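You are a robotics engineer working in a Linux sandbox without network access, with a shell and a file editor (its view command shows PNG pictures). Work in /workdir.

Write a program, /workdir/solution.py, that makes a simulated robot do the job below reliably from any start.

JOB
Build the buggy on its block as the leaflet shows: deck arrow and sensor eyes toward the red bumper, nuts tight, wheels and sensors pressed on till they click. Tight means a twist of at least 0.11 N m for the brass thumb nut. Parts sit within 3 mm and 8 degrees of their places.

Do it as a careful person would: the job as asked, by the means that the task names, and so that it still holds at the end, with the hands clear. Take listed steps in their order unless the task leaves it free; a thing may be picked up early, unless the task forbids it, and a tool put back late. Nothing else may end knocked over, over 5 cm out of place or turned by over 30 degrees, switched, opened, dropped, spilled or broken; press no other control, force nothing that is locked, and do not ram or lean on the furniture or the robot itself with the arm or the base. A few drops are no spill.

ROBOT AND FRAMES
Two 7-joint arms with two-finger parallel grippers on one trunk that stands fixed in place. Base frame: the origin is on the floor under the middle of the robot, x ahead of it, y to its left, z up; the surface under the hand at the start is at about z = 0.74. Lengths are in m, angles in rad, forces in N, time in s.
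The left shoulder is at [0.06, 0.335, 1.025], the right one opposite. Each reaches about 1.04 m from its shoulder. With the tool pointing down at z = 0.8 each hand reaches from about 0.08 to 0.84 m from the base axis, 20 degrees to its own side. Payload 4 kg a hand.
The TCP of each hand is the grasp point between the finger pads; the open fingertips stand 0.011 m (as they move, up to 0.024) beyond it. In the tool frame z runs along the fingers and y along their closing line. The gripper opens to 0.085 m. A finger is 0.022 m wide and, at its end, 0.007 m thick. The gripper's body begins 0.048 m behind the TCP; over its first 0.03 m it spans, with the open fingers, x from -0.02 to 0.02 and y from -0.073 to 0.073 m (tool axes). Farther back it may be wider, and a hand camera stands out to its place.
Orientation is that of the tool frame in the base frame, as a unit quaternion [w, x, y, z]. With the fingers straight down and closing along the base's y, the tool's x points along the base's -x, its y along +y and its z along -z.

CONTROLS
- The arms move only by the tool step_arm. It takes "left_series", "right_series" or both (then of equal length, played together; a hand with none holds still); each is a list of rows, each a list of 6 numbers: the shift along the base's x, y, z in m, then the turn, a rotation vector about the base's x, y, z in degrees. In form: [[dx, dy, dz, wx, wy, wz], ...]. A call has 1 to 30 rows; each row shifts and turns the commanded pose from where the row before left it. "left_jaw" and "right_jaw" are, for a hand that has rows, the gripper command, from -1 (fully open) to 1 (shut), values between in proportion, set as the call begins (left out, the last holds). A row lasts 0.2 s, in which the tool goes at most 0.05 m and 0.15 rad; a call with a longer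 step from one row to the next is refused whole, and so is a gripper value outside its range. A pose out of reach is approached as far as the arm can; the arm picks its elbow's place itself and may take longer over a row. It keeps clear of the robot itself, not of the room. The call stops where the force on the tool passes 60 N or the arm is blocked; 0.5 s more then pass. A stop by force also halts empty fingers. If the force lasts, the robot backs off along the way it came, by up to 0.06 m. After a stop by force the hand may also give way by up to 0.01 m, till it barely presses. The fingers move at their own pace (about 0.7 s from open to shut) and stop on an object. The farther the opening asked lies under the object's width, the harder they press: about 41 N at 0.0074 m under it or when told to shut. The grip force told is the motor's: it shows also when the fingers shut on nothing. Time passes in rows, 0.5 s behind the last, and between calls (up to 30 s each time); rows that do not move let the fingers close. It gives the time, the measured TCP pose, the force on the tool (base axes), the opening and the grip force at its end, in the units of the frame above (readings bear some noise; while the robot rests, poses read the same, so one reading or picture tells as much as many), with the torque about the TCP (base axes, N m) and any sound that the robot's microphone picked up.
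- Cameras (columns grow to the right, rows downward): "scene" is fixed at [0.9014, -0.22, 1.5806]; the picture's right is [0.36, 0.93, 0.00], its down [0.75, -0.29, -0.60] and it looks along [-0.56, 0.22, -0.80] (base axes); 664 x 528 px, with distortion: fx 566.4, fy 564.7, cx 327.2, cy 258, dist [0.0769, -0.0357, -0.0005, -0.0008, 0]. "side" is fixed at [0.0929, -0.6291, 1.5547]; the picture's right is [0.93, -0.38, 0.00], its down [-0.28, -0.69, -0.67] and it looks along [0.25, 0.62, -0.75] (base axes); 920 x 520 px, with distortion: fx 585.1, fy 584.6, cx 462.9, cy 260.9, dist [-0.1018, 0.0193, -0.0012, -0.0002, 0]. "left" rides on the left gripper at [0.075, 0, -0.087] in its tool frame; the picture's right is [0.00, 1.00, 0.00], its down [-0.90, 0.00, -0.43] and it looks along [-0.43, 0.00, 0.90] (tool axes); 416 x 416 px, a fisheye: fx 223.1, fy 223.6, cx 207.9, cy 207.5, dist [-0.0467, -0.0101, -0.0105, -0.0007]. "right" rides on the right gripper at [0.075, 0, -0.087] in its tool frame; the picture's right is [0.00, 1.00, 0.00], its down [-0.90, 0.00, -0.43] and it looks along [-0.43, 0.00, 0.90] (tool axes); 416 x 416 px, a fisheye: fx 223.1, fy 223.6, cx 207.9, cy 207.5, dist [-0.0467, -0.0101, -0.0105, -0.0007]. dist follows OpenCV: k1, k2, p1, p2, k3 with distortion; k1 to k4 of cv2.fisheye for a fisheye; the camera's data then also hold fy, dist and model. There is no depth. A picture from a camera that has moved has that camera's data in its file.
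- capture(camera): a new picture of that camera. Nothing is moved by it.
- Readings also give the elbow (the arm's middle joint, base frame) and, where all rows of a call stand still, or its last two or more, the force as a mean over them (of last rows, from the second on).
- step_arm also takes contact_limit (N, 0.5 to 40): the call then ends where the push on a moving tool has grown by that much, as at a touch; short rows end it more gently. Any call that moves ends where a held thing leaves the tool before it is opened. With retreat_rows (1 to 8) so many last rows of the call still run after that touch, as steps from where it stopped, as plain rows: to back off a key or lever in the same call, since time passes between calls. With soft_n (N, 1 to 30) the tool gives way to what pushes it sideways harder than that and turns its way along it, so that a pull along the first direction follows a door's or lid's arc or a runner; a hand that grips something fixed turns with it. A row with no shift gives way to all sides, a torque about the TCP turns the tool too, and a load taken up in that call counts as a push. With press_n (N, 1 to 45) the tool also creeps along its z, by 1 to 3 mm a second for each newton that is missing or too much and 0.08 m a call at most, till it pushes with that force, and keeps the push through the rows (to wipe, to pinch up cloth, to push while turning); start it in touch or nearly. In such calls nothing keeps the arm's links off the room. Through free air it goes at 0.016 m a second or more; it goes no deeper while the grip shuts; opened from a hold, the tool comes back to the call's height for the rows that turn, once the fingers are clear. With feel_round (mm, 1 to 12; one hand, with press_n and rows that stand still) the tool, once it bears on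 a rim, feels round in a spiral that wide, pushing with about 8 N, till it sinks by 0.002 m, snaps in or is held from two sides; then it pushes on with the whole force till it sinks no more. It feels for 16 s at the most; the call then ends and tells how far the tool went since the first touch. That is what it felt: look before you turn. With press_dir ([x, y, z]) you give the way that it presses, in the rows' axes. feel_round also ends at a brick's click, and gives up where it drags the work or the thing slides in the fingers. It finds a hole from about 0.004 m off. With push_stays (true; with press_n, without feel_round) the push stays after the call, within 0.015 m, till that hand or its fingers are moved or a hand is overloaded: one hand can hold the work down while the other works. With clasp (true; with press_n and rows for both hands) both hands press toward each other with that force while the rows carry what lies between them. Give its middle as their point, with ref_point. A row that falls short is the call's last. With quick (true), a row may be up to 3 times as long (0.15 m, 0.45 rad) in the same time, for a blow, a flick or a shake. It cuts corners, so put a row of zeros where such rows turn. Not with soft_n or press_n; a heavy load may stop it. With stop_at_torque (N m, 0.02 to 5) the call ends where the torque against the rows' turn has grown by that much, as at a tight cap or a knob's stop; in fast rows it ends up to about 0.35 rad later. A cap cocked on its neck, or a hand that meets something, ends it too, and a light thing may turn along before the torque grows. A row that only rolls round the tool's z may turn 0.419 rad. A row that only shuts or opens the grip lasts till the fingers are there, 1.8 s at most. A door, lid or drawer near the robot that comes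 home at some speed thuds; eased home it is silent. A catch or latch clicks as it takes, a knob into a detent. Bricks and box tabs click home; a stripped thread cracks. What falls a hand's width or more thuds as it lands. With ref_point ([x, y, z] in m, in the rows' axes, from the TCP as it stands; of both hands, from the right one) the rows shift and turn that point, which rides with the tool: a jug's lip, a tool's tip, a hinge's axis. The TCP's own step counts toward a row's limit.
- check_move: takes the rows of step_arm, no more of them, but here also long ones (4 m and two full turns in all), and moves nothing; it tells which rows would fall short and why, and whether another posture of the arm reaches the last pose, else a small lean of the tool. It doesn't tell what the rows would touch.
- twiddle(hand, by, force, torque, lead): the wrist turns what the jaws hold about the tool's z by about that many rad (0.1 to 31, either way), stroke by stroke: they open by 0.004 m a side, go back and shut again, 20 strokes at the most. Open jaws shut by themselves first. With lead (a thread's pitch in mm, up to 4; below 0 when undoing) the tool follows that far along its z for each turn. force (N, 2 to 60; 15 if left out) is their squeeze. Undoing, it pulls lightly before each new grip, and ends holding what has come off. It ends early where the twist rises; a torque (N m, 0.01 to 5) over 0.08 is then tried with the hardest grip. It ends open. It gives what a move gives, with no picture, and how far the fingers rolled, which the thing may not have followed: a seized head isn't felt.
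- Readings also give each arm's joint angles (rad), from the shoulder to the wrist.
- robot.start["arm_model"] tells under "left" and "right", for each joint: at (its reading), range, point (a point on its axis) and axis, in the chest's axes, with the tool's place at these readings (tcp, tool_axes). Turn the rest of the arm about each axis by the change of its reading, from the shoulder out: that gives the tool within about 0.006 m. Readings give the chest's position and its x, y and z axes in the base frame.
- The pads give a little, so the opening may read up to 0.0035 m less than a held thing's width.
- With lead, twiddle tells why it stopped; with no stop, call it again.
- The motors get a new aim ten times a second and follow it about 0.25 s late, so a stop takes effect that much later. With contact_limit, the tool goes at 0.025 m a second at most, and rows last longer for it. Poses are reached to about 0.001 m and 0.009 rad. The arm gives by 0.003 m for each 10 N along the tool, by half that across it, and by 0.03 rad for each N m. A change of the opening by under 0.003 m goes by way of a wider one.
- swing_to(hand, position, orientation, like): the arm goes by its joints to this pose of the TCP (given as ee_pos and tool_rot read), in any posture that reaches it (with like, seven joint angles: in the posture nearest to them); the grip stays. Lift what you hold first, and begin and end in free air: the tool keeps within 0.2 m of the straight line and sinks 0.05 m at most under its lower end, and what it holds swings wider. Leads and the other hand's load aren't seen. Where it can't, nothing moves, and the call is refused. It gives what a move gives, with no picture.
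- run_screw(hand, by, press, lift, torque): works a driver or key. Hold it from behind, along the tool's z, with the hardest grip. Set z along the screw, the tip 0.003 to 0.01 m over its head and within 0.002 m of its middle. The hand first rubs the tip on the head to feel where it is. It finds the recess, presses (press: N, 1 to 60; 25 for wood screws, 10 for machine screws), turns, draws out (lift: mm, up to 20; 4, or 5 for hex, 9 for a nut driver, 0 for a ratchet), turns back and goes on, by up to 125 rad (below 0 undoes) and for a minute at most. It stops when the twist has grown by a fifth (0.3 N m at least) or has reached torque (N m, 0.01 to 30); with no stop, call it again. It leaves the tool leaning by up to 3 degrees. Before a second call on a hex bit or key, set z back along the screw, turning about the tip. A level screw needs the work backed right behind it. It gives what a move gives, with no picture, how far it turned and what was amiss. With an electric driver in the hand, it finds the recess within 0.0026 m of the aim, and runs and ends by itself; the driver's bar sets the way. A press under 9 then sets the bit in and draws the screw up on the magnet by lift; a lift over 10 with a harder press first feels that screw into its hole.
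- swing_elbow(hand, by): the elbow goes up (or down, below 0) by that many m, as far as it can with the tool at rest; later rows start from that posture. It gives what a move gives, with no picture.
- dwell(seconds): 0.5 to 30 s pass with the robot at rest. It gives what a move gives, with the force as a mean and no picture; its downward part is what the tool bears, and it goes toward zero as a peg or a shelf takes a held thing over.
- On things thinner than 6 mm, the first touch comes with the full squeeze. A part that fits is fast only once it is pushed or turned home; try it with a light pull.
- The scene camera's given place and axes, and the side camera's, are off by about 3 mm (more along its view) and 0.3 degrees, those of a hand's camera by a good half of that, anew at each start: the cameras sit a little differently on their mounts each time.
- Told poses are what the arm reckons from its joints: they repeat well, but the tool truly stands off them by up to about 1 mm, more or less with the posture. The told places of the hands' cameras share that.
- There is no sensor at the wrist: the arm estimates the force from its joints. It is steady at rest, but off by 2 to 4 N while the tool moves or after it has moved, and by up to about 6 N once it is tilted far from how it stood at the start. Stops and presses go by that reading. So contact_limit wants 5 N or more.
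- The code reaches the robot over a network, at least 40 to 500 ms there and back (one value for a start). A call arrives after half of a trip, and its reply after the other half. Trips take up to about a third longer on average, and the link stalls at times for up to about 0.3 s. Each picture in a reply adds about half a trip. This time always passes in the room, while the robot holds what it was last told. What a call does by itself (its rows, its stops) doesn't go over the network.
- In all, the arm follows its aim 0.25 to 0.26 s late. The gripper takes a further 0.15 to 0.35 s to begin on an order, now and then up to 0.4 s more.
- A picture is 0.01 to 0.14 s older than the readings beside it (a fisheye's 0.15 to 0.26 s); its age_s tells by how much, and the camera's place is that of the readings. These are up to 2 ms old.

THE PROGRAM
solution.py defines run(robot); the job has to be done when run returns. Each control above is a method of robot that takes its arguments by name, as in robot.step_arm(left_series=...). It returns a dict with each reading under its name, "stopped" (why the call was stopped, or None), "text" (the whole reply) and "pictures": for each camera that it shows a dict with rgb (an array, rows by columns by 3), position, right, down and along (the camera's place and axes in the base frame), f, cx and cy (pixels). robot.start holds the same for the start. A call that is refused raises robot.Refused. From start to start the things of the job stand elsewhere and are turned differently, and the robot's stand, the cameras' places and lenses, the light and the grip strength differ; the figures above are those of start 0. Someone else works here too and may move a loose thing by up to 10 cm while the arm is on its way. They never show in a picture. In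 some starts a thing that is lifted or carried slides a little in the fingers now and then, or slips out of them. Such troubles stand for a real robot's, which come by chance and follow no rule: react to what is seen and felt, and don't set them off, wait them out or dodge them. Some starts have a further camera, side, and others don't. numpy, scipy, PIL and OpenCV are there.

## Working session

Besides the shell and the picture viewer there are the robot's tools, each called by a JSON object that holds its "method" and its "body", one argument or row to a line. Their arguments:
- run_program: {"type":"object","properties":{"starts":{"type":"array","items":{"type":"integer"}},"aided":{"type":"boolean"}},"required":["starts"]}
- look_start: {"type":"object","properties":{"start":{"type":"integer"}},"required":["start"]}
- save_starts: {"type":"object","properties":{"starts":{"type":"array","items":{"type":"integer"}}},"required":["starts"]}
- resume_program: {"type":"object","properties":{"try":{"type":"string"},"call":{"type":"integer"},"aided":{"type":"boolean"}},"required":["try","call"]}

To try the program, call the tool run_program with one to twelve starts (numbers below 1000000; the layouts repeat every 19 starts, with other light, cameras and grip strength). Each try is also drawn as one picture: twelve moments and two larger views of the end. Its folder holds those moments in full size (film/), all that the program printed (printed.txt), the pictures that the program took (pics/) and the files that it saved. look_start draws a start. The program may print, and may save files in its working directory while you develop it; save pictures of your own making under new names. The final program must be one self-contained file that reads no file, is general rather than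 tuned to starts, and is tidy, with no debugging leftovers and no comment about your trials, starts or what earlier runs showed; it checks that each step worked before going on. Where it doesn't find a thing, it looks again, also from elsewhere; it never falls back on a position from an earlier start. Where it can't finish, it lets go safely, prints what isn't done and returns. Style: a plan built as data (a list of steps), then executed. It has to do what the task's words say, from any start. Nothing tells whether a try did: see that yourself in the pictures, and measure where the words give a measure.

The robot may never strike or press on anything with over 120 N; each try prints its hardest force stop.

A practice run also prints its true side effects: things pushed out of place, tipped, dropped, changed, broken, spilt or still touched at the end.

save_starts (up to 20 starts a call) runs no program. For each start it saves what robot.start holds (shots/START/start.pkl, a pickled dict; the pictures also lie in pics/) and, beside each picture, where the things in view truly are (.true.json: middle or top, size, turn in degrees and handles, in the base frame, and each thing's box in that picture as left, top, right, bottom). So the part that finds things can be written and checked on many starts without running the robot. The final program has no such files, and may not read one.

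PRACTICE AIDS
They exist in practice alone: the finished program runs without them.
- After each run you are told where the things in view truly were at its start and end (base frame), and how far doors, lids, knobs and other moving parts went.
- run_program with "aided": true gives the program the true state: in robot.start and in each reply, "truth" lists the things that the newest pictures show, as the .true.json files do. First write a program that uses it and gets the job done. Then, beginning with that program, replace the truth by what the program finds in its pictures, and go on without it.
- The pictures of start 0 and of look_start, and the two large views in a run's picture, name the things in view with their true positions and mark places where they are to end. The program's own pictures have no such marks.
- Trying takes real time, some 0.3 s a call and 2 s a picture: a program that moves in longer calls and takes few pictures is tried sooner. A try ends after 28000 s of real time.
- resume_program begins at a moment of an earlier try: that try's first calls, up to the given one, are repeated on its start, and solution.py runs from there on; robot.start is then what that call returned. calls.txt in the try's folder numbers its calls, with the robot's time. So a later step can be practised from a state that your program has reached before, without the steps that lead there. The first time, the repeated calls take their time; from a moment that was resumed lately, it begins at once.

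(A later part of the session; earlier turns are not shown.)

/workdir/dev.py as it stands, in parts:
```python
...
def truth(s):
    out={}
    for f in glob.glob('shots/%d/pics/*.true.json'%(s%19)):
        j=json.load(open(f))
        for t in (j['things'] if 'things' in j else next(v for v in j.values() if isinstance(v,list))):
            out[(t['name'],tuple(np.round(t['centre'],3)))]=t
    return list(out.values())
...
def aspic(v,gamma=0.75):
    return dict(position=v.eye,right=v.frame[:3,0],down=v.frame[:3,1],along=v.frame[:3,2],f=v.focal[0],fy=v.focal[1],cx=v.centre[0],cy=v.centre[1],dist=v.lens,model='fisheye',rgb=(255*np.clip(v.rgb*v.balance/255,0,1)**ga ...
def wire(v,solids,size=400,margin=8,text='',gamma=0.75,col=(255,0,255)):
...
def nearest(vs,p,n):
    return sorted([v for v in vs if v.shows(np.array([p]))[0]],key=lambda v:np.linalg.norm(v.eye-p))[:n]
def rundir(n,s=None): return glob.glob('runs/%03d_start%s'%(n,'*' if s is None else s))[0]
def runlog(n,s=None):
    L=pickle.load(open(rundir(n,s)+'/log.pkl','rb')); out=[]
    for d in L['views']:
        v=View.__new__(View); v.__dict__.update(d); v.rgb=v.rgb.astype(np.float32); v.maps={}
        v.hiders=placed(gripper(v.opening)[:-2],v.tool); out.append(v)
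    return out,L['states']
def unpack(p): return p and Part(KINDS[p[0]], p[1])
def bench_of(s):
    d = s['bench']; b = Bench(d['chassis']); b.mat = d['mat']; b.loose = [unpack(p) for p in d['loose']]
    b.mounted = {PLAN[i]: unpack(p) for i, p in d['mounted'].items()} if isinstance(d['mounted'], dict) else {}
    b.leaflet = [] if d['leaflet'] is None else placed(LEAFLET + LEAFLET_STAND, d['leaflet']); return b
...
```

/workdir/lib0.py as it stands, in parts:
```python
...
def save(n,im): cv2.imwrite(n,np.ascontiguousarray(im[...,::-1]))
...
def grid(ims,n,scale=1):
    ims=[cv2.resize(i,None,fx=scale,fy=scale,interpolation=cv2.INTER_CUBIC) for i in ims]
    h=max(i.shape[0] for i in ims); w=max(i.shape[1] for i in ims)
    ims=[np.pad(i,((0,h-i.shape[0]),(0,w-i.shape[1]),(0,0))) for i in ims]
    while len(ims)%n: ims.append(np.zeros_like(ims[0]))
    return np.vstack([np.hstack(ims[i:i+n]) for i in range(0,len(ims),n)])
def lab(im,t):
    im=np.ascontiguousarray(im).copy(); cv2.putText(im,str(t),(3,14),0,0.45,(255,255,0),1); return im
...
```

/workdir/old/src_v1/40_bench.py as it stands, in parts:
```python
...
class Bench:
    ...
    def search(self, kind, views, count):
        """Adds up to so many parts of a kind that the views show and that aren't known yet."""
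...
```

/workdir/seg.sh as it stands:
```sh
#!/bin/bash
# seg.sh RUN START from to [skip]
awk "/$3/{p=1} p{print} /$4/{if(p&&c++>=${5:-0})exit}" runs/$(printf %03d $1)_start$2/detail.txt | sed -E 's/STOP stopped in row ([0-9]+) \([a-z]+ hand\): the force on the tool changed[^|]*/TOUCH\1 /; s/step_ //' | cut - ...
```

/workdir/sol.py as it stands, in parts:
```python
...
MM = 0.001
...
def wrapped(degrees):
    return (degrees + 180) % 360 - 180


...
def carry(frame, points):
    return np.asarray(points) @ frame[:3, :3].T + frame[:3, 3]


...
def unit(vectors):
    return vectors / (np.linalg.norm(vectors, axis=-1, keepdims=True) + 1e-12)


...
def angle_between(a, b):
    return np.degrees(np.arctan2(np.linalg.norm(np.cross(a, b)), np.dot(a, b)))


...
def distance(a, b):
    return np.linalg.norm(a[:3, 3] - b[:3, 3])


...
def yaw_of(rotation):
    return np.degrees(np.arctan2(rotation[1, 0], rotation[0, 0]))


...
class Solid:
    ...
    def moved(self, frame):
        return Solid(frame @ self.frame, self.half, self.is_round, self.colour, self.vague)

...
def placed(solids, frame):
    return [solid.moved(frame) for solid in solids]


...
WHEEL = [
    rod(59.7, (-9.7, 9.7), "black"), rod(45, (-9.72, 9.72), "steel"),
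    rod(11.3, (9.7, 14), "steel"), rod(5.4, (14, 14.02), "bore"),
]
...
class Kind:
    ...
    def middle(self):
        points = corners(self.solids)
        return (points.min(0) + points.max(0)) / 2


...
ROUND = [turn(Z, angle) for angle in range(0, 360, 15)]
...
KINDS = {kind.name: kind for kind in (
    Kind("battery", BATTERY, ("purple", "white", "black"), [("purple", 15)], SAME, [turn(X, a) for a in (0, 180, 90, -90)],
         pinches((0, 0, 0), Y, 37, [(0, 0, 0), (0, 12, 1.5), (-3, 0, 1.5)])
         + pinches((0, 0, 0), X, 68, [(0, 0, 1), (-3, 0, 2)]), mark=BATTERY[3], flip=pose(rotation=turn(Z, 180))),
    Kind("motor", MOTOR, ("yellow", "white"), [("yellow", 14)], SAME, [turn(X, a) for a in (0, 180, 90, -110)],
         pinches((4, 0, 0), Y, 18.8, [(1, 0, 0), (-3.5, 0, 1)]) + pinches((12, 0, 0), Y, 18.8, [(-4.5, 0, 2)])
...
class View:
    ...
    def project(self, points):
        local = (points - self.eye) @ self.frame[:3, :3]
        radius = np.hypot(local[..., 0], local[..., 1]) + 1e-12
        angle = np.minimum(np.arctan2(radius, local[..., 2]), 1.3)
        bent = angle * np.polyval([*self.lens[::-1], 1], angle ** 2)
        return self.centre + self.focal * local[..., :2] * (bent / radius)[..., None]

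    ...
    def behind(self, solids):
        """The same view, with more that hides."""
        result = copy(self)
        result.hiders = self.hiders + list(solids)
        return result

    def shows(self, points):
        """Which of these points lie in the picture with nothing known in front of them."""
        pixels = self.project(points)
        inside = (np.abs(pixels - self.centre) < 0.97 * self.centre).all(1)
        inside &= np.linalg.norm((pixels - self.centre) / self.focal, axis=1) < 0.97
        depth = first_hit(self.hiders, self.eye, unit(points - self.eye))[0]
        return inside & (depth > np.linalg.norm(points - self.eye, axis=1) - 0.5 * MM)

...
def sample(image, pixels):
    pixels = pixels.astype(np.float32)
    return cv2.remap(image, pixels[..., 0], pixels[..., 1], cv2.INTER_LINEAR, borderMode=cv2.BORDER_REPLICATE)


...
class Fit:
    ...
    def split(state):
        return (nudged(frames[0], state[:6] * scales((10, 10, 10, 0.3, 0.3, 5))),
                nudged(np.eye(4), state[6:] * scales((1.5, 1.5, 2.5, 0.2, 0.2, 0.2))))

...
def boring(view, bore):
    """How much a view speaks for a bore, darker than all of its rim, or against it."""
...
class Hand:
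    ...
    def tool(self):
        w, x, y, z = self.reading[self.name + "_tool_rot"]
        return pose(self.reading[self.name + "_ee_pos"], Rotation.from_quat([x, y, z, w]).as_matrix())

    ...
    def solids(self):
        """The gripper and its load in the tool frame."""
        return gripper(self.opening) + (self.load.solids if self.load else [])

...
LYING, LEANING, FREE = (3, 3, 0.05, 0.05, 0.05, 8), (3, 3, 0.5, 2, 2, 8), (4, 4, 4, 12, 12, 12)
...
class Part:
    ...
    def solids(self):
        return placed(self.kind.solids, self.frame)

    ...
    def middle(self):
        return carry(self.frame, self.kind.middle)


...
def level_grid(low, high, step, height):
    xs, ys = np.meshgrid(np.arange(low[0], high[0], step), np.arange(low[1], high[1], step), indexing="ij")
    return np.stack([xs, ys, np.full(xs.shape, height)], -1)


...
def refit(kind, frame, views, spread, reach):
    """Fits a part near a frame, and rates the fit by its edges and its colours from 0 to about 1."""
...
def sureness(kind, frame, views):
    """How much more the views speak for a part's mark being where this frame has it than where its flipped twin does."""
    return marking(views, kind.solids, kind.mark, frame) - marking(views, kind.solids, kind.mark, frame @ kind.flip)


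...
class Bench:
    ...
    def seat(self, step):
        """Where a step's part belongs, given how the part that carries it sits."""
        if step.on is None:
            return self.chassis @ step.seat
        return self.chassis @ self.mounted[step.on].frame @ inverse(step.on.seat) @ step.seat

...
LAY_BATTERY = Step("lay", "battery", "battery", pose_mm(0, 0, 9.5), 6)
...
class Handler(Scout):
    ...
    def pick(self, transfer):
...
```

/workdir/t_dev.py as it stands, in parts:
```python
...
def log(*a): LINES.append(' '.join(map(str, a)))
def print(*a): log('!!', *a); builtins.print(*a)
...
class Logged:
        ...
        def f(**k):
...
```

```bash
cd /workdir && W=135 ./seg.sh 18 35 'STEP 21 ' 'doesn.t go' | grep -v STATE | head -48; cat > m2.py <<'EOF'
from dev import *
import sys
ims=[]
for a in sys.argv[1:]:
    n,s,i=map(int,a.split(':')); vs,S=runlog(n,s); v=vs[i]; ld=v.state['hands'][v.hand=='left']['load']; b=bench_of(v.state)
    if ld:
        so=placed(KINDS[ld[0]].solids,v.tool@ld[1]); ims.append(wire(v,so,400,35,a))
    else: ims.append(cv2.resize(lab(aspic(v)['rgb'].copy(),a),(400,400)))
save('v/a.png',grid(ims,min(3,len(ims))))
EOF
grep -n 'take_aim' runs/018_start35/detail.txt | tail -12 | cut -c1-100
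```

```text
STEP 21 front left wheel
 plan wheel (561.0 17.1 778.1) yaw 0.5 tilt 90.0 0.1s right cost 0.0 grip 0.0 m5 pick [561.   17.1 784.7] y-179 l[ 0. -0.] place [ 553.
  #631 t1390 r n16 jaw=-0.65 -> [561.   16.7 829.8] w70.5 F[0.5 0.8 1.2]  
  #632 look 130 pick<fetch<click [561.   16.7 829.8] y-180 l[ 0. -0.]
    ? hover wheel (561.0 16.5 778.1) yaw 0.5 tilt 90.0 0.65
  #633 t1392 r n2  -> [561.4  16.2 814.7] w70.5 F[1.7 0.2 0.2]  
  #634 t1394 r n8 limit=8 -> [561.5  16.6 784.5] w70.5 F[2.2 2.1 0.5]  
  #635 t1397 r n1 jaw=1.0 -> [561.9  16.4 785.3] w59.9 F[1.4 1.9 0.6]  
  #636 t1398 r n2  -> [560.8  16.6 805.4] w59.9 F[ 1.4  1.1 -0.6]  
  #638 t1401 r n12  -> [ 576.3 -232.2  805. ] w59.9 F[ 1.9  1.9 -0.1]  
  #640 t1407 l n18 jaw=1.0 -> [486.7 -87.9 865.3] w0.0 F[0.3 1.8 0.8]  
  #641 t1408 l n3  -> [ 485.8 -111.9  827.9] w0.0 F[-0.4  0.8  0.3]  
  #642 t1410 l n5 limit=6 -> [ 485.2 -111.6  823.3] w0.0 F[-0.8  1.5  2.8] TOUCH5 
  #643 t1413 l n10 press_n=35 press_dir=[0, 0, -1] push_stays=True -> [ 485.8 -112.2  821.6] w0.0 F[-7.5  9.6 34.3]  
  #644 look 131 take_aim<insert<click [ 576.3 -232.2  805. ] y180 l[-0.  0.]
    ? sag 0.00
    ? track 0.36 168
 buggy True [ 0.7 -0.5  0. ] mm [0.  0.  0.5] deg (485.8 -170.7 775.3) yaw -89.7 tilt 0.0 0.2s
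  #645 t1415 r n3  -> [ 571.4 -230.9  793.4] w59.9 F[1.8 0.  1.6]  
  #646 t1416 r n1  -> [ 568.  -231.7  794.2] w59.9 F[1.7 1.3 1.3]  
  #647 t1419 r n8 limit=6 -> [ 554.  -231.8  794.6] w59.9 F[ 4.7  1.7 -1.4]  
  #648 t1420 r n5 limit=12 -> [ 553.5 -232.2  794.7] w59.9 F[11.2  2.4 -2.2]  
  #649 t1423 r n7 limit=22 -> [ 551.1 -233.6  795.5] w59.9 F[15.9  0.5 -3.1]  
  #650 t1424 r n3  -> [ 557.5 -231.9  793.4] w59.9 F[ 0.6  1.  -1.3]  
  #651 t1426 r n4  -> [ 577.2 -231.6  805.3] w59.9 F[3.4 1.4 0.2]  
  #652 look 132 take_aim<insert<click [ 577.2 -231.6  805.3] y180 l[-0.  0.]
    ? sag 0.00
    ? track 0.36 135
 buggy True [-1.1 -2.   0. ] mm [ 0.   0.  -1.2] deg (484.6 -172.7 775.3) yaw -90.9 tilt 0.0 0.2s
  #653 t1428 r n3  -> [ 569.5 -235.1  793.3] w59.9 F[ 3.1  0.6 -0.7]  
  #654 t1429 r n1  -> [ 565.6 -235.7  794. ] w59.9 F[3.2 1.9 0. ]  
  #655 t1432 r n8 limit=6 -> [ 552.1 -235.3  793.9] w59.9 F[2.6 1.5 1.3]  
  #656 t1434 r n5 limit=12 -> [ 551.5 -235.7  794.2] w59.9 F[12.1  0.3  1.2]  
  #657 t1436 r n7 limit=22 -> [ 549.9 -236.5  794.5] w59.9 F[15.9  0.6 -1.2]  
  #658 t1437 r n3  -> [ 554.  -236.2  792.7] w59.9 F[2.2 1.5 1. ]  
  #659 t1439 r n3  -> [ 565.7 -235.   794.4] w59.9 F[-0.2  0.8  0.6]  
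  #660 t1441 r n8 limit=6 -> [ 551.2 -234.6  795. ] w59.9 F[ 0.4  2.2 -1.6]  
  #661 t1443 r n5 limit=12 -> [ 550.1 -235.7  795.1] w59.9 F[4.7 0.3 1. ]  
  #662 t1444 r n3  -> [ 560.9 -235.1  794.8] w59.9 F[ 1.8  1.1 -0.7]  
  #663 t1446 r n2  -> [ 566.1 -233.9  793.3] w59.9 F[ 2.  -0.2  0. ]  
  #664 t1448 r n8 limit=6 -> [ 551.6 -234.1  793.6] w59.9 F[ 3.   1.3 -1.2]  
  #665 t1450 r n5 limit=12 -> [ 550.6 -234.1  793.8] w59.9 F[ 5.   2.8 -2.5]  
  #666 t1451 r n3  -> [ 560.1 -234.   793.2] w59.9 F[ 1.6  0.5 -1.3]  
  #667 t1453 r n2  -> [ 566.1 -236.7  792.9] w59.9 F[ 2.3  1.8 -0.2]  
  #668 t1455 r n8 limit=6 -> [ 551.6 -236.1  793.6] w59.9 F[0.1 1.  0.1]  
  #669 t1457 r n5 limit=12 -> [ 550.7 -236.9  794.3] w59.9 F[ 8.6  0.5 -1. ]  
  #670 t1459 r n3  -> [ 561.2 -236.4  794.6] w59.9 F[ 0.7 -0.4  0.6]  
  #671 t1460 r n2  -> [ 566.  -235.7  792.4] w59.9 F[1.5 2.9 0. ]  
522:  #404 look 93 take_aim<insert<screw_on [ 519.5 -257.4  858.6] y-166 l[0. 0.]
575:  #442 look 97 take_aim<insert<screw_on [ 450.1 -257.4  859.3] y-165 l[-0.  0.]
641:  #492 look 105 take_aim<insert<screw_on [526.9 -84.9 858.2] y-151 l[ 0. -0.]
744:  #591 look 125 take_aim<insert<screw_on [454.5 -83.1 859. ] y-152 l[ 0. -0.]
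817:  #644 look 131 take_aim<insert<click [ 576.3 -232.2  805. ] y180 l[-0.  0.]
828:  #652 look 132 take_aim<insert<click [ 577.2 -231.6  805.3] y180 l[-0.  0.]
931:  #746 look 143 take_aim<insert<click [ 573.8 -235.8  803.5] y-5 l[ 29. -16.]
966:  #773 look 146 take_aim<insert<click [ 392.7 -231.3  805.1] y179 l[-0.  0.]
1020:  #813 look 151 take_aim<insert<click [ 580.2 -106.4  804.6] y176 l[-29.  16.]
1055:  #840 look 154 take_aim<insert<click [ 397.  -106.4  805.1] y179 l[-0.  0.]
1104:  #874 look 159 take_aim<insert<click [ 484.5 -232.4  862. ] y90 l[-53.   0.]
1133:  #894 look 162 take_aim<insert<click [ 483.2 -149.7  887.3] y135 l[-10. -11.]
```

```bash
cd /workdir && python3 m2.py 18:35:130 18:35:131 18:35:132 18:35:143 18:35:146 18:35:154; W=200 ./seg.sh 18 35 'front left wheel doesn.t go' 'DONE front left wheel' | grep -E '\?|plan|heard|TOUCH|limit=(6|12|22)' | head -30
```

```text
  #695 t1505 r n12 limit=5 -> [562.7  16.2 791.3] w59.9 F[ 2.3  1.3 -1.4] TOUCH9 
    ? track 0.33 933
    ? track 0.41 523
    ? track 0.40 472
```

View /workdir/v/a.png

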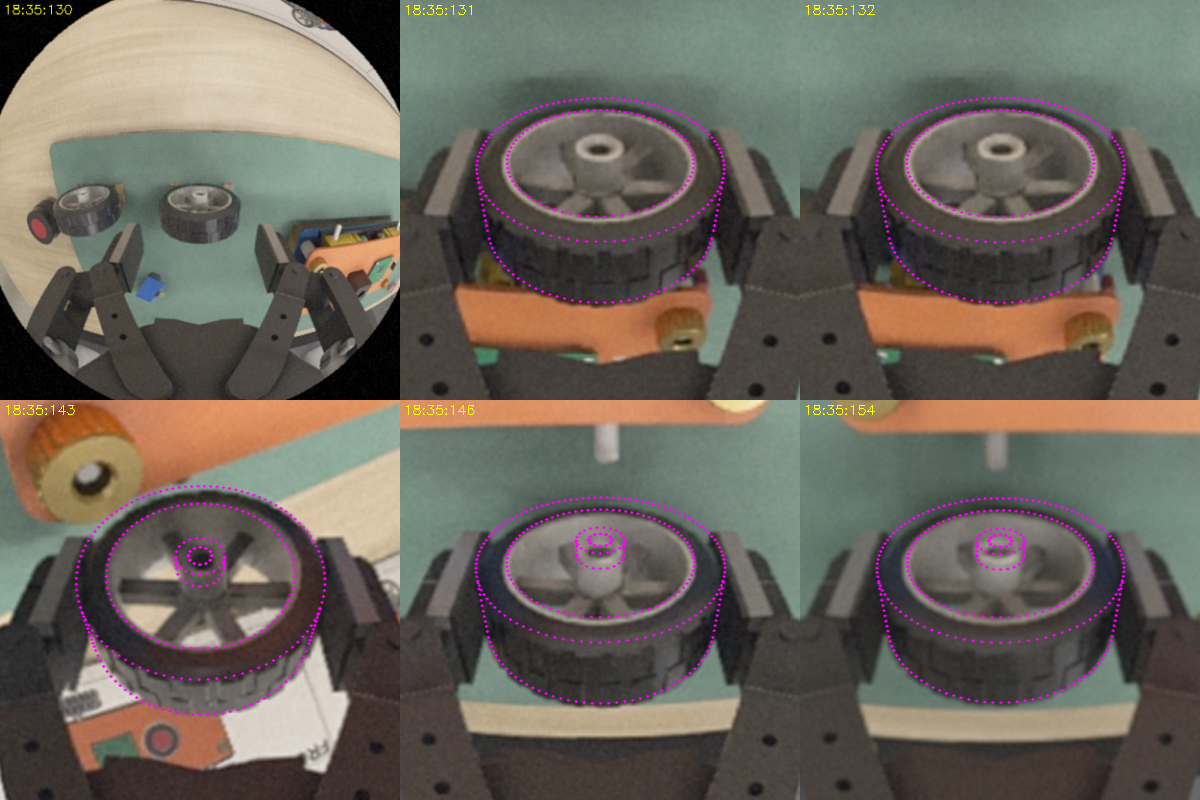

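```bash
cd /workdir && cat > m3.py <<'EOF'
from dev import *
ims=[]
for s in (25,28,29,30,34,35,36,37):
    vs,S=runlog(18,s); out=[]
    for i,v in enumerate(vs):
        if v.tag[0]=='pick':
            b=bench_of(v.state); prev=[x for x in S.values() if x['n']<=v.n and x['bench']]
            # the part picked: the one missing from loose
            cand=[p for w in vs[:i][::-1][:12] for p in bench_of(w.state).loose] if False else []
    W=[v for v in vs if 'check' in v.tag[:4]][:3]
    b=bench_of(W[0].state); f=b.seat(LAY_BATTERY); k=KINDS['battery']
    print(s,[round(sureness(k,f,[v.behind(b.solids(b.mounted[LAY_BATTERY]))]),1) for v in W])
    v=W[1]
    for v in (W[0],W[2]):
        ims.append(wire(v,placed(k.solids[3:4],f)+[k.solids[4].moved(f)],300,40,str(s)))
save('v/a.png',grid(ims,4))
EOF
python3 m3.py; grep -E '\? (close )?wheel' runs/018_start35/detail.txt | head -12
```

```text
25 [np.float32(-62.1), np.float32(-174.6), np.float32(-167.0)]
28 [np.float32(-115.1), np.float32(-173.3), np.float32(-80.0)]
29 [np.float32(155.5), np.float32(-140.0), np.float32(130.6)]
30 [np.float32(169.3), np.float32(174.6), np.float32(38.1)]
34 [np.float32(169.7), np.float32(172.3), np.float32(-73.0)]
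35 [np.float32(30.6), np.float32(-171.5), np.float32(71.5)]
36 [np.float32(171.7), np.float32(174.3), np.float32(-51.4)]
37 [np.float32(171.2), np.float32(174.6), np.float32(-40.7)]
    ? wheel (559.5 -448.2 778.1) yaw 41.9 tilt 90.0 0.68
    ? wheel (559.5 -353.5 778.1) yaw 46.5 tilt 90.0 0.61
    ? wheel (560.9 111.7 778.2) yaw 63.9 tilt 90.0 0.60
    ? wheel (560.8 16.8 778.2) yaw 75.8 tilt 90.0 0.57
    ? wheel (326.4 182.9 770.2) yaw 45.1 tilt 90.0 0.19
    ? wheel (526.9 190.8 770.2) yaw 53.5 tilt 90.0 0.18
    ? close wheel (559.6 -353.5 778.2) yaw 141.7 tilt 90.0 0.69
    ? close wheel (559.2 111.6 778.2) yaw 106.6 tilt 90.0 0.55
    ? close wheel (561.0 17.1 778.1) yaw 27.1 tilt 90.0 0.47
    ? wheel (561.4 13.8 778.2) yaw 48.4 tilt 90.0 0.58
    ? close wheel (562.3 13.5 778.2) yaw 25.6 tilt 90.0 0.57
```

View /workdir/v/a.png

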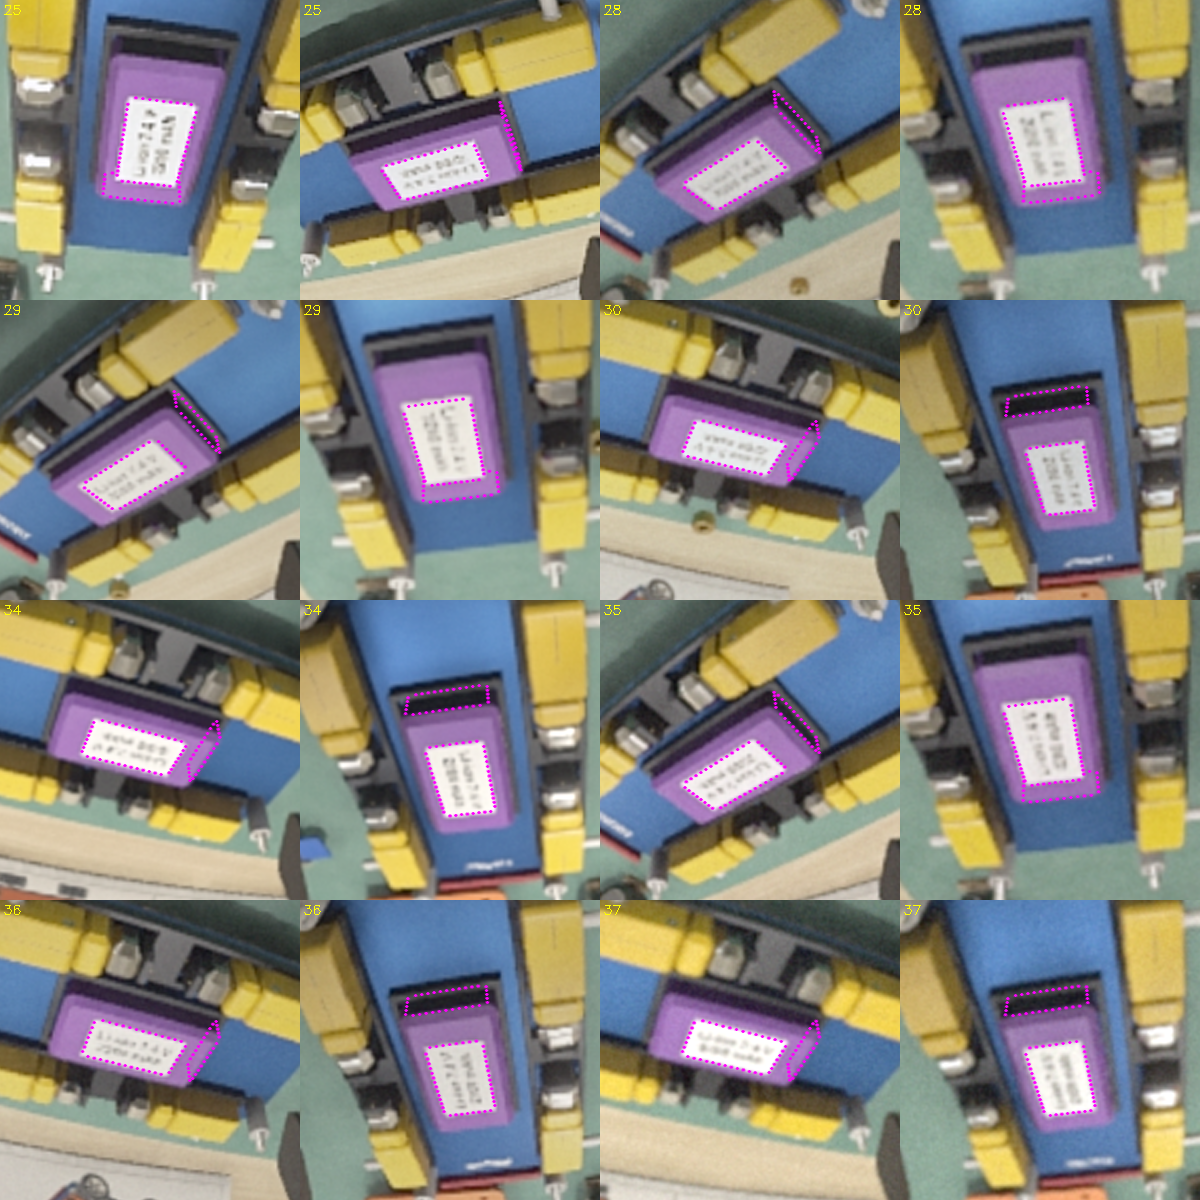

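```bash
cd /workdir && cat > m4.py <<'EOF'
from dev import *
ims=[]; labs=[]
def rect(v,f,xs,ys,zs):
    P=np.stack(np.broadcast_arrays(xs,ys,zs),-1)*MM
    return sample(aspic(v)['rgb'].astype(np.float32),v.project(carry(f,P.reshape(-1,3))).reshape(*P.shape[:2],2)).astype(np.uint8)
k=KINDS['battery']
for s in (25,28,29,30,34,35,36,37):
    vs,S=runlog(18,s); b=bench_of(S['s1']); p=[p for p in b.loose if p.kind is k][0]; f=p.frame
    ty=[t for t in truth(s) if 'battery' in t['name']][0]['yaw']
    if abs(wrapped(yaw_of(f)-ty))>90: f=f@k.flip
    W=[v for v in vs if v.n<S['s2']['n'] and v.shows(p.middle[None])[0]]
    hov=[v for v in W if v.tag[0]=='pick'][0]
    W=[v for v in W if v.n<=hov.n]
    row=[lab(rect(hov,f,np.linspace(-36,36,288)[None],np.linspace(18,-18,144)[:,None],9.5),'%d %s'%(s,'ok' if abs(wrapped(yaw_of(p.frame)-ty))<90 else 'flipped'))]
    for e in (-1,1):
        c=carry(f,np.array([e*.034,0,0])); v=max(W,key=lambda v:unit(v.eye-c)@f[:3,0]*e/np.linalg.norm(v.eye-c))
        row.append(lab(rect(v,f,e*34.,np.linspace(-30,30,240)[None]*e,np.linspace(18,-18,144)[:,None]),'end %d'%e))
    ims.append(np.hstack(row))
save('v/a.png',np.hstack([np.vstack(ims[:4]),np.vstack(ims[4:])]))
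EOF
python3 m4.py
```

```text
(no output)
```

View /workdir/v/a.png

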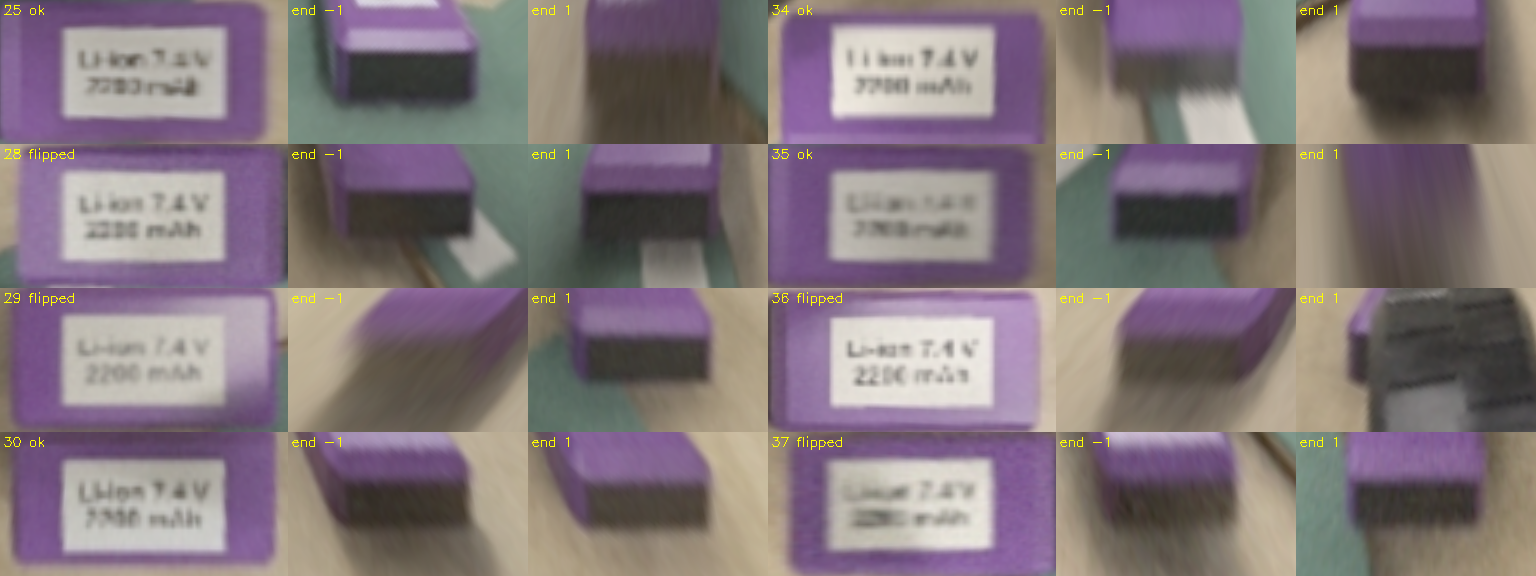

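```bash
cd /workdir && cat > m5.py <<'EOF'
from dev import *
import sys
def lettering(view, frame):
    points = level_grid((-19, -8), (19.1, 8.1), 0.5, 9.5) * MM
    if not view.shows(carry(frame, points[::19, ::8].reshape(-1, 3))).all(): return 0
    light = np.log(sample(view.rgb, view.project(carry(frame, points.reshape(-1,3)).reshape(points.shape))).mean(2) + 6)
    ink = np.maximum(np.percentile(light, 75) - light - 0.03, 0)
    x = points[:, 0, 0] / MM
    up, low = (np.sqrt(np.cov(x, aweights=half.sum(1) + 1e-6, ddof=0)) for half in (ink[:, 17:], ink[:, :16]))
    return up - low
k=KINDS['battery']
for a in sys.argv[1:]:
    n,s=map(int,a.split(':')); vs,S=runlog(n,s)
    if 's1' not in S or 's2' not in S: continue
    b=bench_of(S['s1']); p=[p for p in b.loose if p.kind is k][0]; f=p.frame
    ty=[t for t in truth(s) if 'battery' in t['name']][0]['yaw']
    if abs(wrapped(yaw_of(f)-ty))>90: f=f@k.flip
    W=[v for v in vs if v.n<S['s2']['n'] and v.shows(p.middle[None])[0]]
    hov=[v for v in W if v.tag[0]=='pick'][0]
    W=nearest([v for v in W if v.n<hov.n],p.middle,4)
    g=refit(k,f,[hov],LYING,4)[0]
    print(a,'hover %.2f %.2f'%(lettering(hov,g),lettering(hov,f)),' '.join('%.0f:%.2f'%(np.linalg.norm(v.eye-p.middle)*1000,lettering(v,f)) for v in W))
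EOF
python3 m5.py 18:25 18:28 18:29 18:30 18:34 18:35 18:36 18:37 15:0 15:3 15:4 15:8 15:11 15:13 2>&1 | tail -20
```

```text
18:25 hover 0.89 0.86 153:1.00 153:1.35 154:1.05 215:1.26
18:28 hover 1.37 1.38 127:1.24 155:0.96 156:1.44 182:1.58
18:29 hover 0.92 0.93 157:0.79 183:1.21 185:0.64 250:0.77
18:30 hover 1.86 1.82 187:1.68 188:1.97 188:1.65 287:1.00
18:34 hover 0.30 0.35 143:0.69 174:1.04 184:1.20 184:1.13
18:35 hover 1.60 1.60 160:1.00 187:1.46 187:0.14 269:1.32
18:36 hover 1.34 1.35 153:1.29 186:1.48 187:0.59 188:1.16
18:37 hover 1.58 1.61 135:0.64 135:1.05 186:1.10 186:1.44
15:0 hover 0.47 0.45 159:0.88 184:1.34 184:1.55 193:0.61
15:3 hover 0.54 0.78 143:1.31 157:1.54 158:0.19 185:0.80
15:4 hover 1.20 1.15 158:1.39 159:1.36 159:1.31 271:1.44
15:8 hover -0.31 -0.32 158:1.40 158:0.84 158:0.33 267:1.03
15:11 hover 2.09 2.06 185:1.10 185:1.35 186:1.41 284:0.75
15:13 hover 1.03 1.14 189:0.57 189:0.93 190:1.81 275:0.89
```

```bash
cd /workdir && cat > m6.py <<'EOF'
from dev import *
import sys,re
def hovers(n,s):
    vs,S=runlog(n,s); txt=open(rundir(n,s)+'/detail.txt').read()
    for i,v in enumerate(vs):
        if v.tag[0]=='pick':
            m=re.search(r'look %d pick[^\n]*\n\s+\? hover (\w+) \(([^)]*)\)[^\n]* (\S+)\n'%i,txt)
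            if not m: continue
            pos=np.array(list(map(float,m.group(2).split())))/1000
            olds=[w.state for w in vs[:i]]+[x for x in S.values() if x['n']<v.n and x['bench']]
            olds=sorted([o for o in olds if o['bench']],key=lambda o:-o['n'])
            c=[unpack(p) for o in olds[:4] for p in o['bench']['loose'] if p[0]==m.group(1) and np.linalg.norm(p[1][:3,3]-pos)<0.006]
            if c: yield i,v,c[0],float(m.group(3))
if __name__=='__main__':
  for a in sys.argv[1:]:
    n,s=map(int,a.split(':')); out=[]
    for i,v,p,r in hovers(n,s):
        k=p.kind
        if k.name in('wheel','sonar','scanner') and r>0.2:
            v=v.behind(bench_of(v.state).solids()); f=refit(k,p.frame,[v],LYING,4)[0]
            out.append('%s%d:%.0f%s'%(k.name[:2],i,sureness(k,f,[v]),'' if k.name!='wheel' else '(%.0f)'%angle_between(f[:3,2],v.eye-f[:3,3])))
    print(a,' '.join(out))
EOF
python3 m6.py 18:25 18:28 18:29 18:30 18:34 18:35 18:36 18:37 16:1 16:6 16:7 16:11 16:12 16:14 15:0 15:3 15:4 15:8 15:13 2>&1 | tail -20
```

```text
18:25 wh144:-1(49) wh153:0(62) wh156:30(47) wh159:0(62) so164:10 sc186:0
18:28 wh131:30(47) wh134:0(62) wh147:0(118) wh158:11(78) so163:3 sc168:0
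18:29 wh152:30(47) wh158:30(47) sc161:0 wh162:20(77) wh168:0(118) so211:14 sc223:0
18:30 wh135:26(48) wh138:0(61) wh141:20(134) wh149:-17(48) wh152:0(107) so173:0 sc177:0
18:34 wh120:30(47) so123:9 wh124:0(62) wh129:20(134) wh132:0(61) so137:13
18:35 so123:8 wh130:0(118) wh142:30(47) wh145:0(62) wh150:20(133) wh153:0(62) so158:4 sc161:0
18:36 wh91:30(47) wh97:0(62) wh108:30(48) wh111:0(62) so116:8 sc119:0
18:37 wh111:30(48) wh114:0(63) wh119:-20(49) wh122:0(62) so133:13 sc138:0
16:1 wh57:0(62) so58:27 sc61:0
16:6 so54:12 sc59:0
16:7 so54:27 sc57:0
16:11 so62:9 sc66:0
16:12 so61:6 sc64:0
16:14 so61:6 sc65:0
15:0 wh92:-20(49) wh95:0(62) wh99:30(48)
15:3 wh94:-20(48) wh97:0(63)
15:4 wh104:0(119) wh112:30(47) wh118:17(78)
15:8 wh97:26(47) wh101:0(62) wh106:4(48)
15:13 wh91:30(47) wh94:0(62) wh99:30(48)
```

```bash
cd /workdir && cat > m7.py <<'EOF'
from dev import *
import sys
k=KINDS['wheel']; D=[]
for a in sys.argv[1:]:
    n,s=map(int,a.split(':')); vs,S=runlog(n,s)
    tag=[t for t in S if t!='s0' and t[0]=='s' and t!='s0+'][0]
    b=bench_of(S[tag]); last=S.get('s21',S['end'])['n']
    for p in b.loose:
        if p.kind is k:
            f=p.frame if p.frame[0,2]>0 else p.frame@k.flip
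            for v in vs:
                d=np.linalg.norm(v.eye-p.middle)
                if v.n<last+6 and d<0.3 and (v.n<S[tag]['n'] or any(q[0]=='wheel' and distance(q[1],p.frame)<1e-4 for q in v.state['bench']['loose']) or v.tag[0]=='pick' and v.n>last):
                    side=1 if f[:3,2]@(v.eye-f[:3,3])>0 else -1
                    g=f if side>0 else f@k.flip
                    bore=WHEEL[3].moved(g); ang=angle_between(g[:3,2],v.eye-bore.frame[:3,3])
                    w=v.behind(b.solids(p))
                    if ang<70 and w.shows(carry(g,np.array([[x,y,14.1] for x in(-6,6) for y in (-6,6)])*MM)).all():
                        P=level_grid((-10,-10),(10.1,10.1),0.25,14)*MM
                        D.append((a,side,d,ang,sample(v.rgb,v.project(carry(g,P.reshape(-1,3)).reshape(P.shape))),boring(w,bore)))
pickle.dump(D,open('hubs.pkl','wb')); print(len(D))
rng=np.random.default_rng(0)
ims=[]
for side in (1,-1):
    E=sorted([d for d in D if d[1]==side],key=lambda d:d[3]); print(side,len(E))
    for d in [E[i] for i in np.linspace(0,len(E)-1,30).astype(int)]:
        ims.append(lab(cv2.resize((255*(d[4]/255)**.7).astype(np.uint8),(140,140)),'%.0f %.0f %.0f'%(d[2]*1000,d[3],d[5])))
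save('v/a.png',grid(ims,10))
EOF
python3 m7.py 18:25 18:28 18:29 18:30 18:34 18:35 18:36 18:37 16:1 16:6 16:7 16:11 16:12 16:14 15:0 15:3 15:4 15:8 15:13 2>&1 | tail
```

```text
519
1 118
-1 401
```

View /workdir/v/a.png

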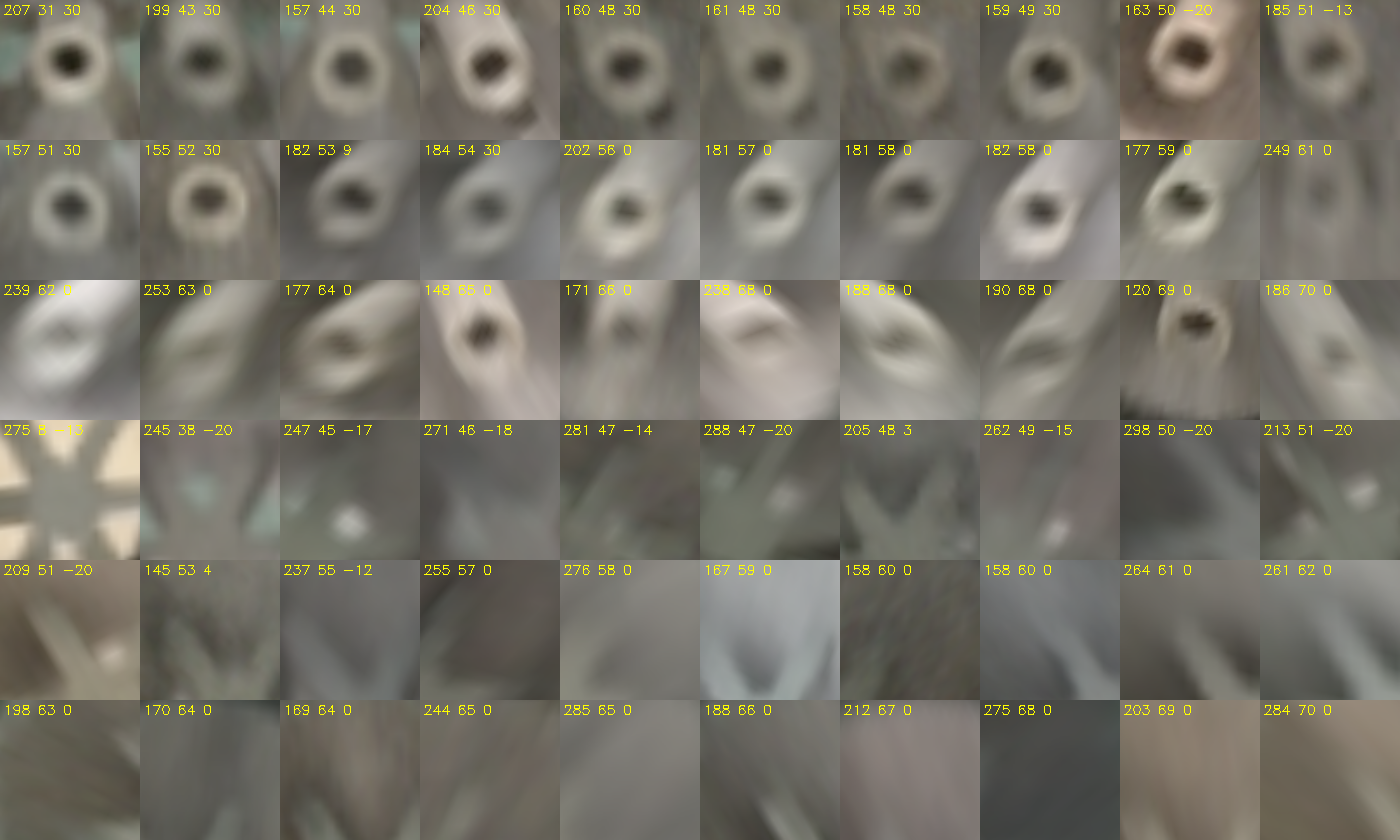

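```bash
cd /workdir && cat > m8.py <<'EOF'
from dev import *
D=pickle.load(open('hubs.pkl','rb'))
def score(p,R=4.2,reach=3.5):
    L=np.log(p.mean(2)+6).astype(np.float32)
    offs=np.array([(x,y) for x in np.arange(-3.5,3.6,.7) for y in np.arange(-3.5,3.6,.7) if np.hypot(x,y)<=reach])
    ring=np.array([s[:2,0] for s in ROUND])
    hole,rim=(sample(L,40+4*(offs[:,None]+ring*r)) for r in (0.8,R))
    return (rim.min(1)-hole.mean(1)).max()
for R in (3.7,4.2):
  for lo,hi in((0,50),(50,58),(58,65),(65,70)):
    for dl,dh in((0,.2),(.2,.3)):
        a,b=[np.array([score(d[4],R) for d in D if d[1]==s and lo<=d[3]<hi and dl<=d[2]<dh]) for s in (1,-1)]
        print(R,lo,hi,dh,'pos',len(a),np.percentile(a,[0,10,50]).round(2) if len(a) else '','neg',len(b),np.percentile(b,[50,90,100]).round(2) if len(b) else '')
EOF
python3 m8.py
```

```text
3.7 0 50 0.2 pos 27 [0.48 0.66 0.9 ] neg 13 [-0.02  0.04  0.09]
3.7 0 50 0.3 pos 6 [0.79 0.91 1.17] neg 102 [-0.03  0.02  0.42]
3.7 50 58 0.2 pos 31 [0.54 0.58 0.86] neg 12 [0.03 0.1  0.1 ]
3.7 50 58 0.3 pos 3 [0.73 0.74 0.78] neg 62 [-0.01  0.04  0.07]
3.7 58 65 0.2 pos 12 [0.21 0.3  0.76] neg 66 [-0.05  0.    0.05]
3.7 58 65 0.3 pos 15 [0.05 0.07 0.19] neg 72 [-0.06 -0.01  0.01]
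3.7 65 70 0.2 pos 15 [0.12 0.13 0.23] neg 29 [-0.03 -0.    0.01]
3.7 65 70 0.3 pos 9 [-0.03  0.06  0.16] neg 45 [-0.03 -0.    0.01]
4.2 0 50 0.2 pos 27 [0.54 0.72 0.94] neg 13 [-0.02  0.06  0.08]
4.2 0 50 0.3 pos 6 [0.83 0.95 1.24] neg 102 [-0.04  0.02  0.51]
4.2 50 58 0.2 pos 31 [0.58 0.63 0.88] neg 12 [0.04 0.11 0.14]
4.2 50 58 0.3 pos 3 [0.74 0.76 0.83] neg 62 [-0.    0.06  0.09]
4.2 58 65 0.2 pos 12 [0.21 0.32 0.8 ] neg 66 [-0.06 -0.    0.05]
4.2 58 65 0.3 pos 15 [0.05 0.08 0.21] neg 72 [-0.07 -0.01  0.03]
4.2 65 70 0.2 pos 15 [0.1  0.16 0.24] neg 29 [-0.03 -0.01  0.01]
4.2 65 70 0.3 pos 9 [-0.11  0.05  0.17] neg 45 [-0.04 -0.01  0.  ]
```

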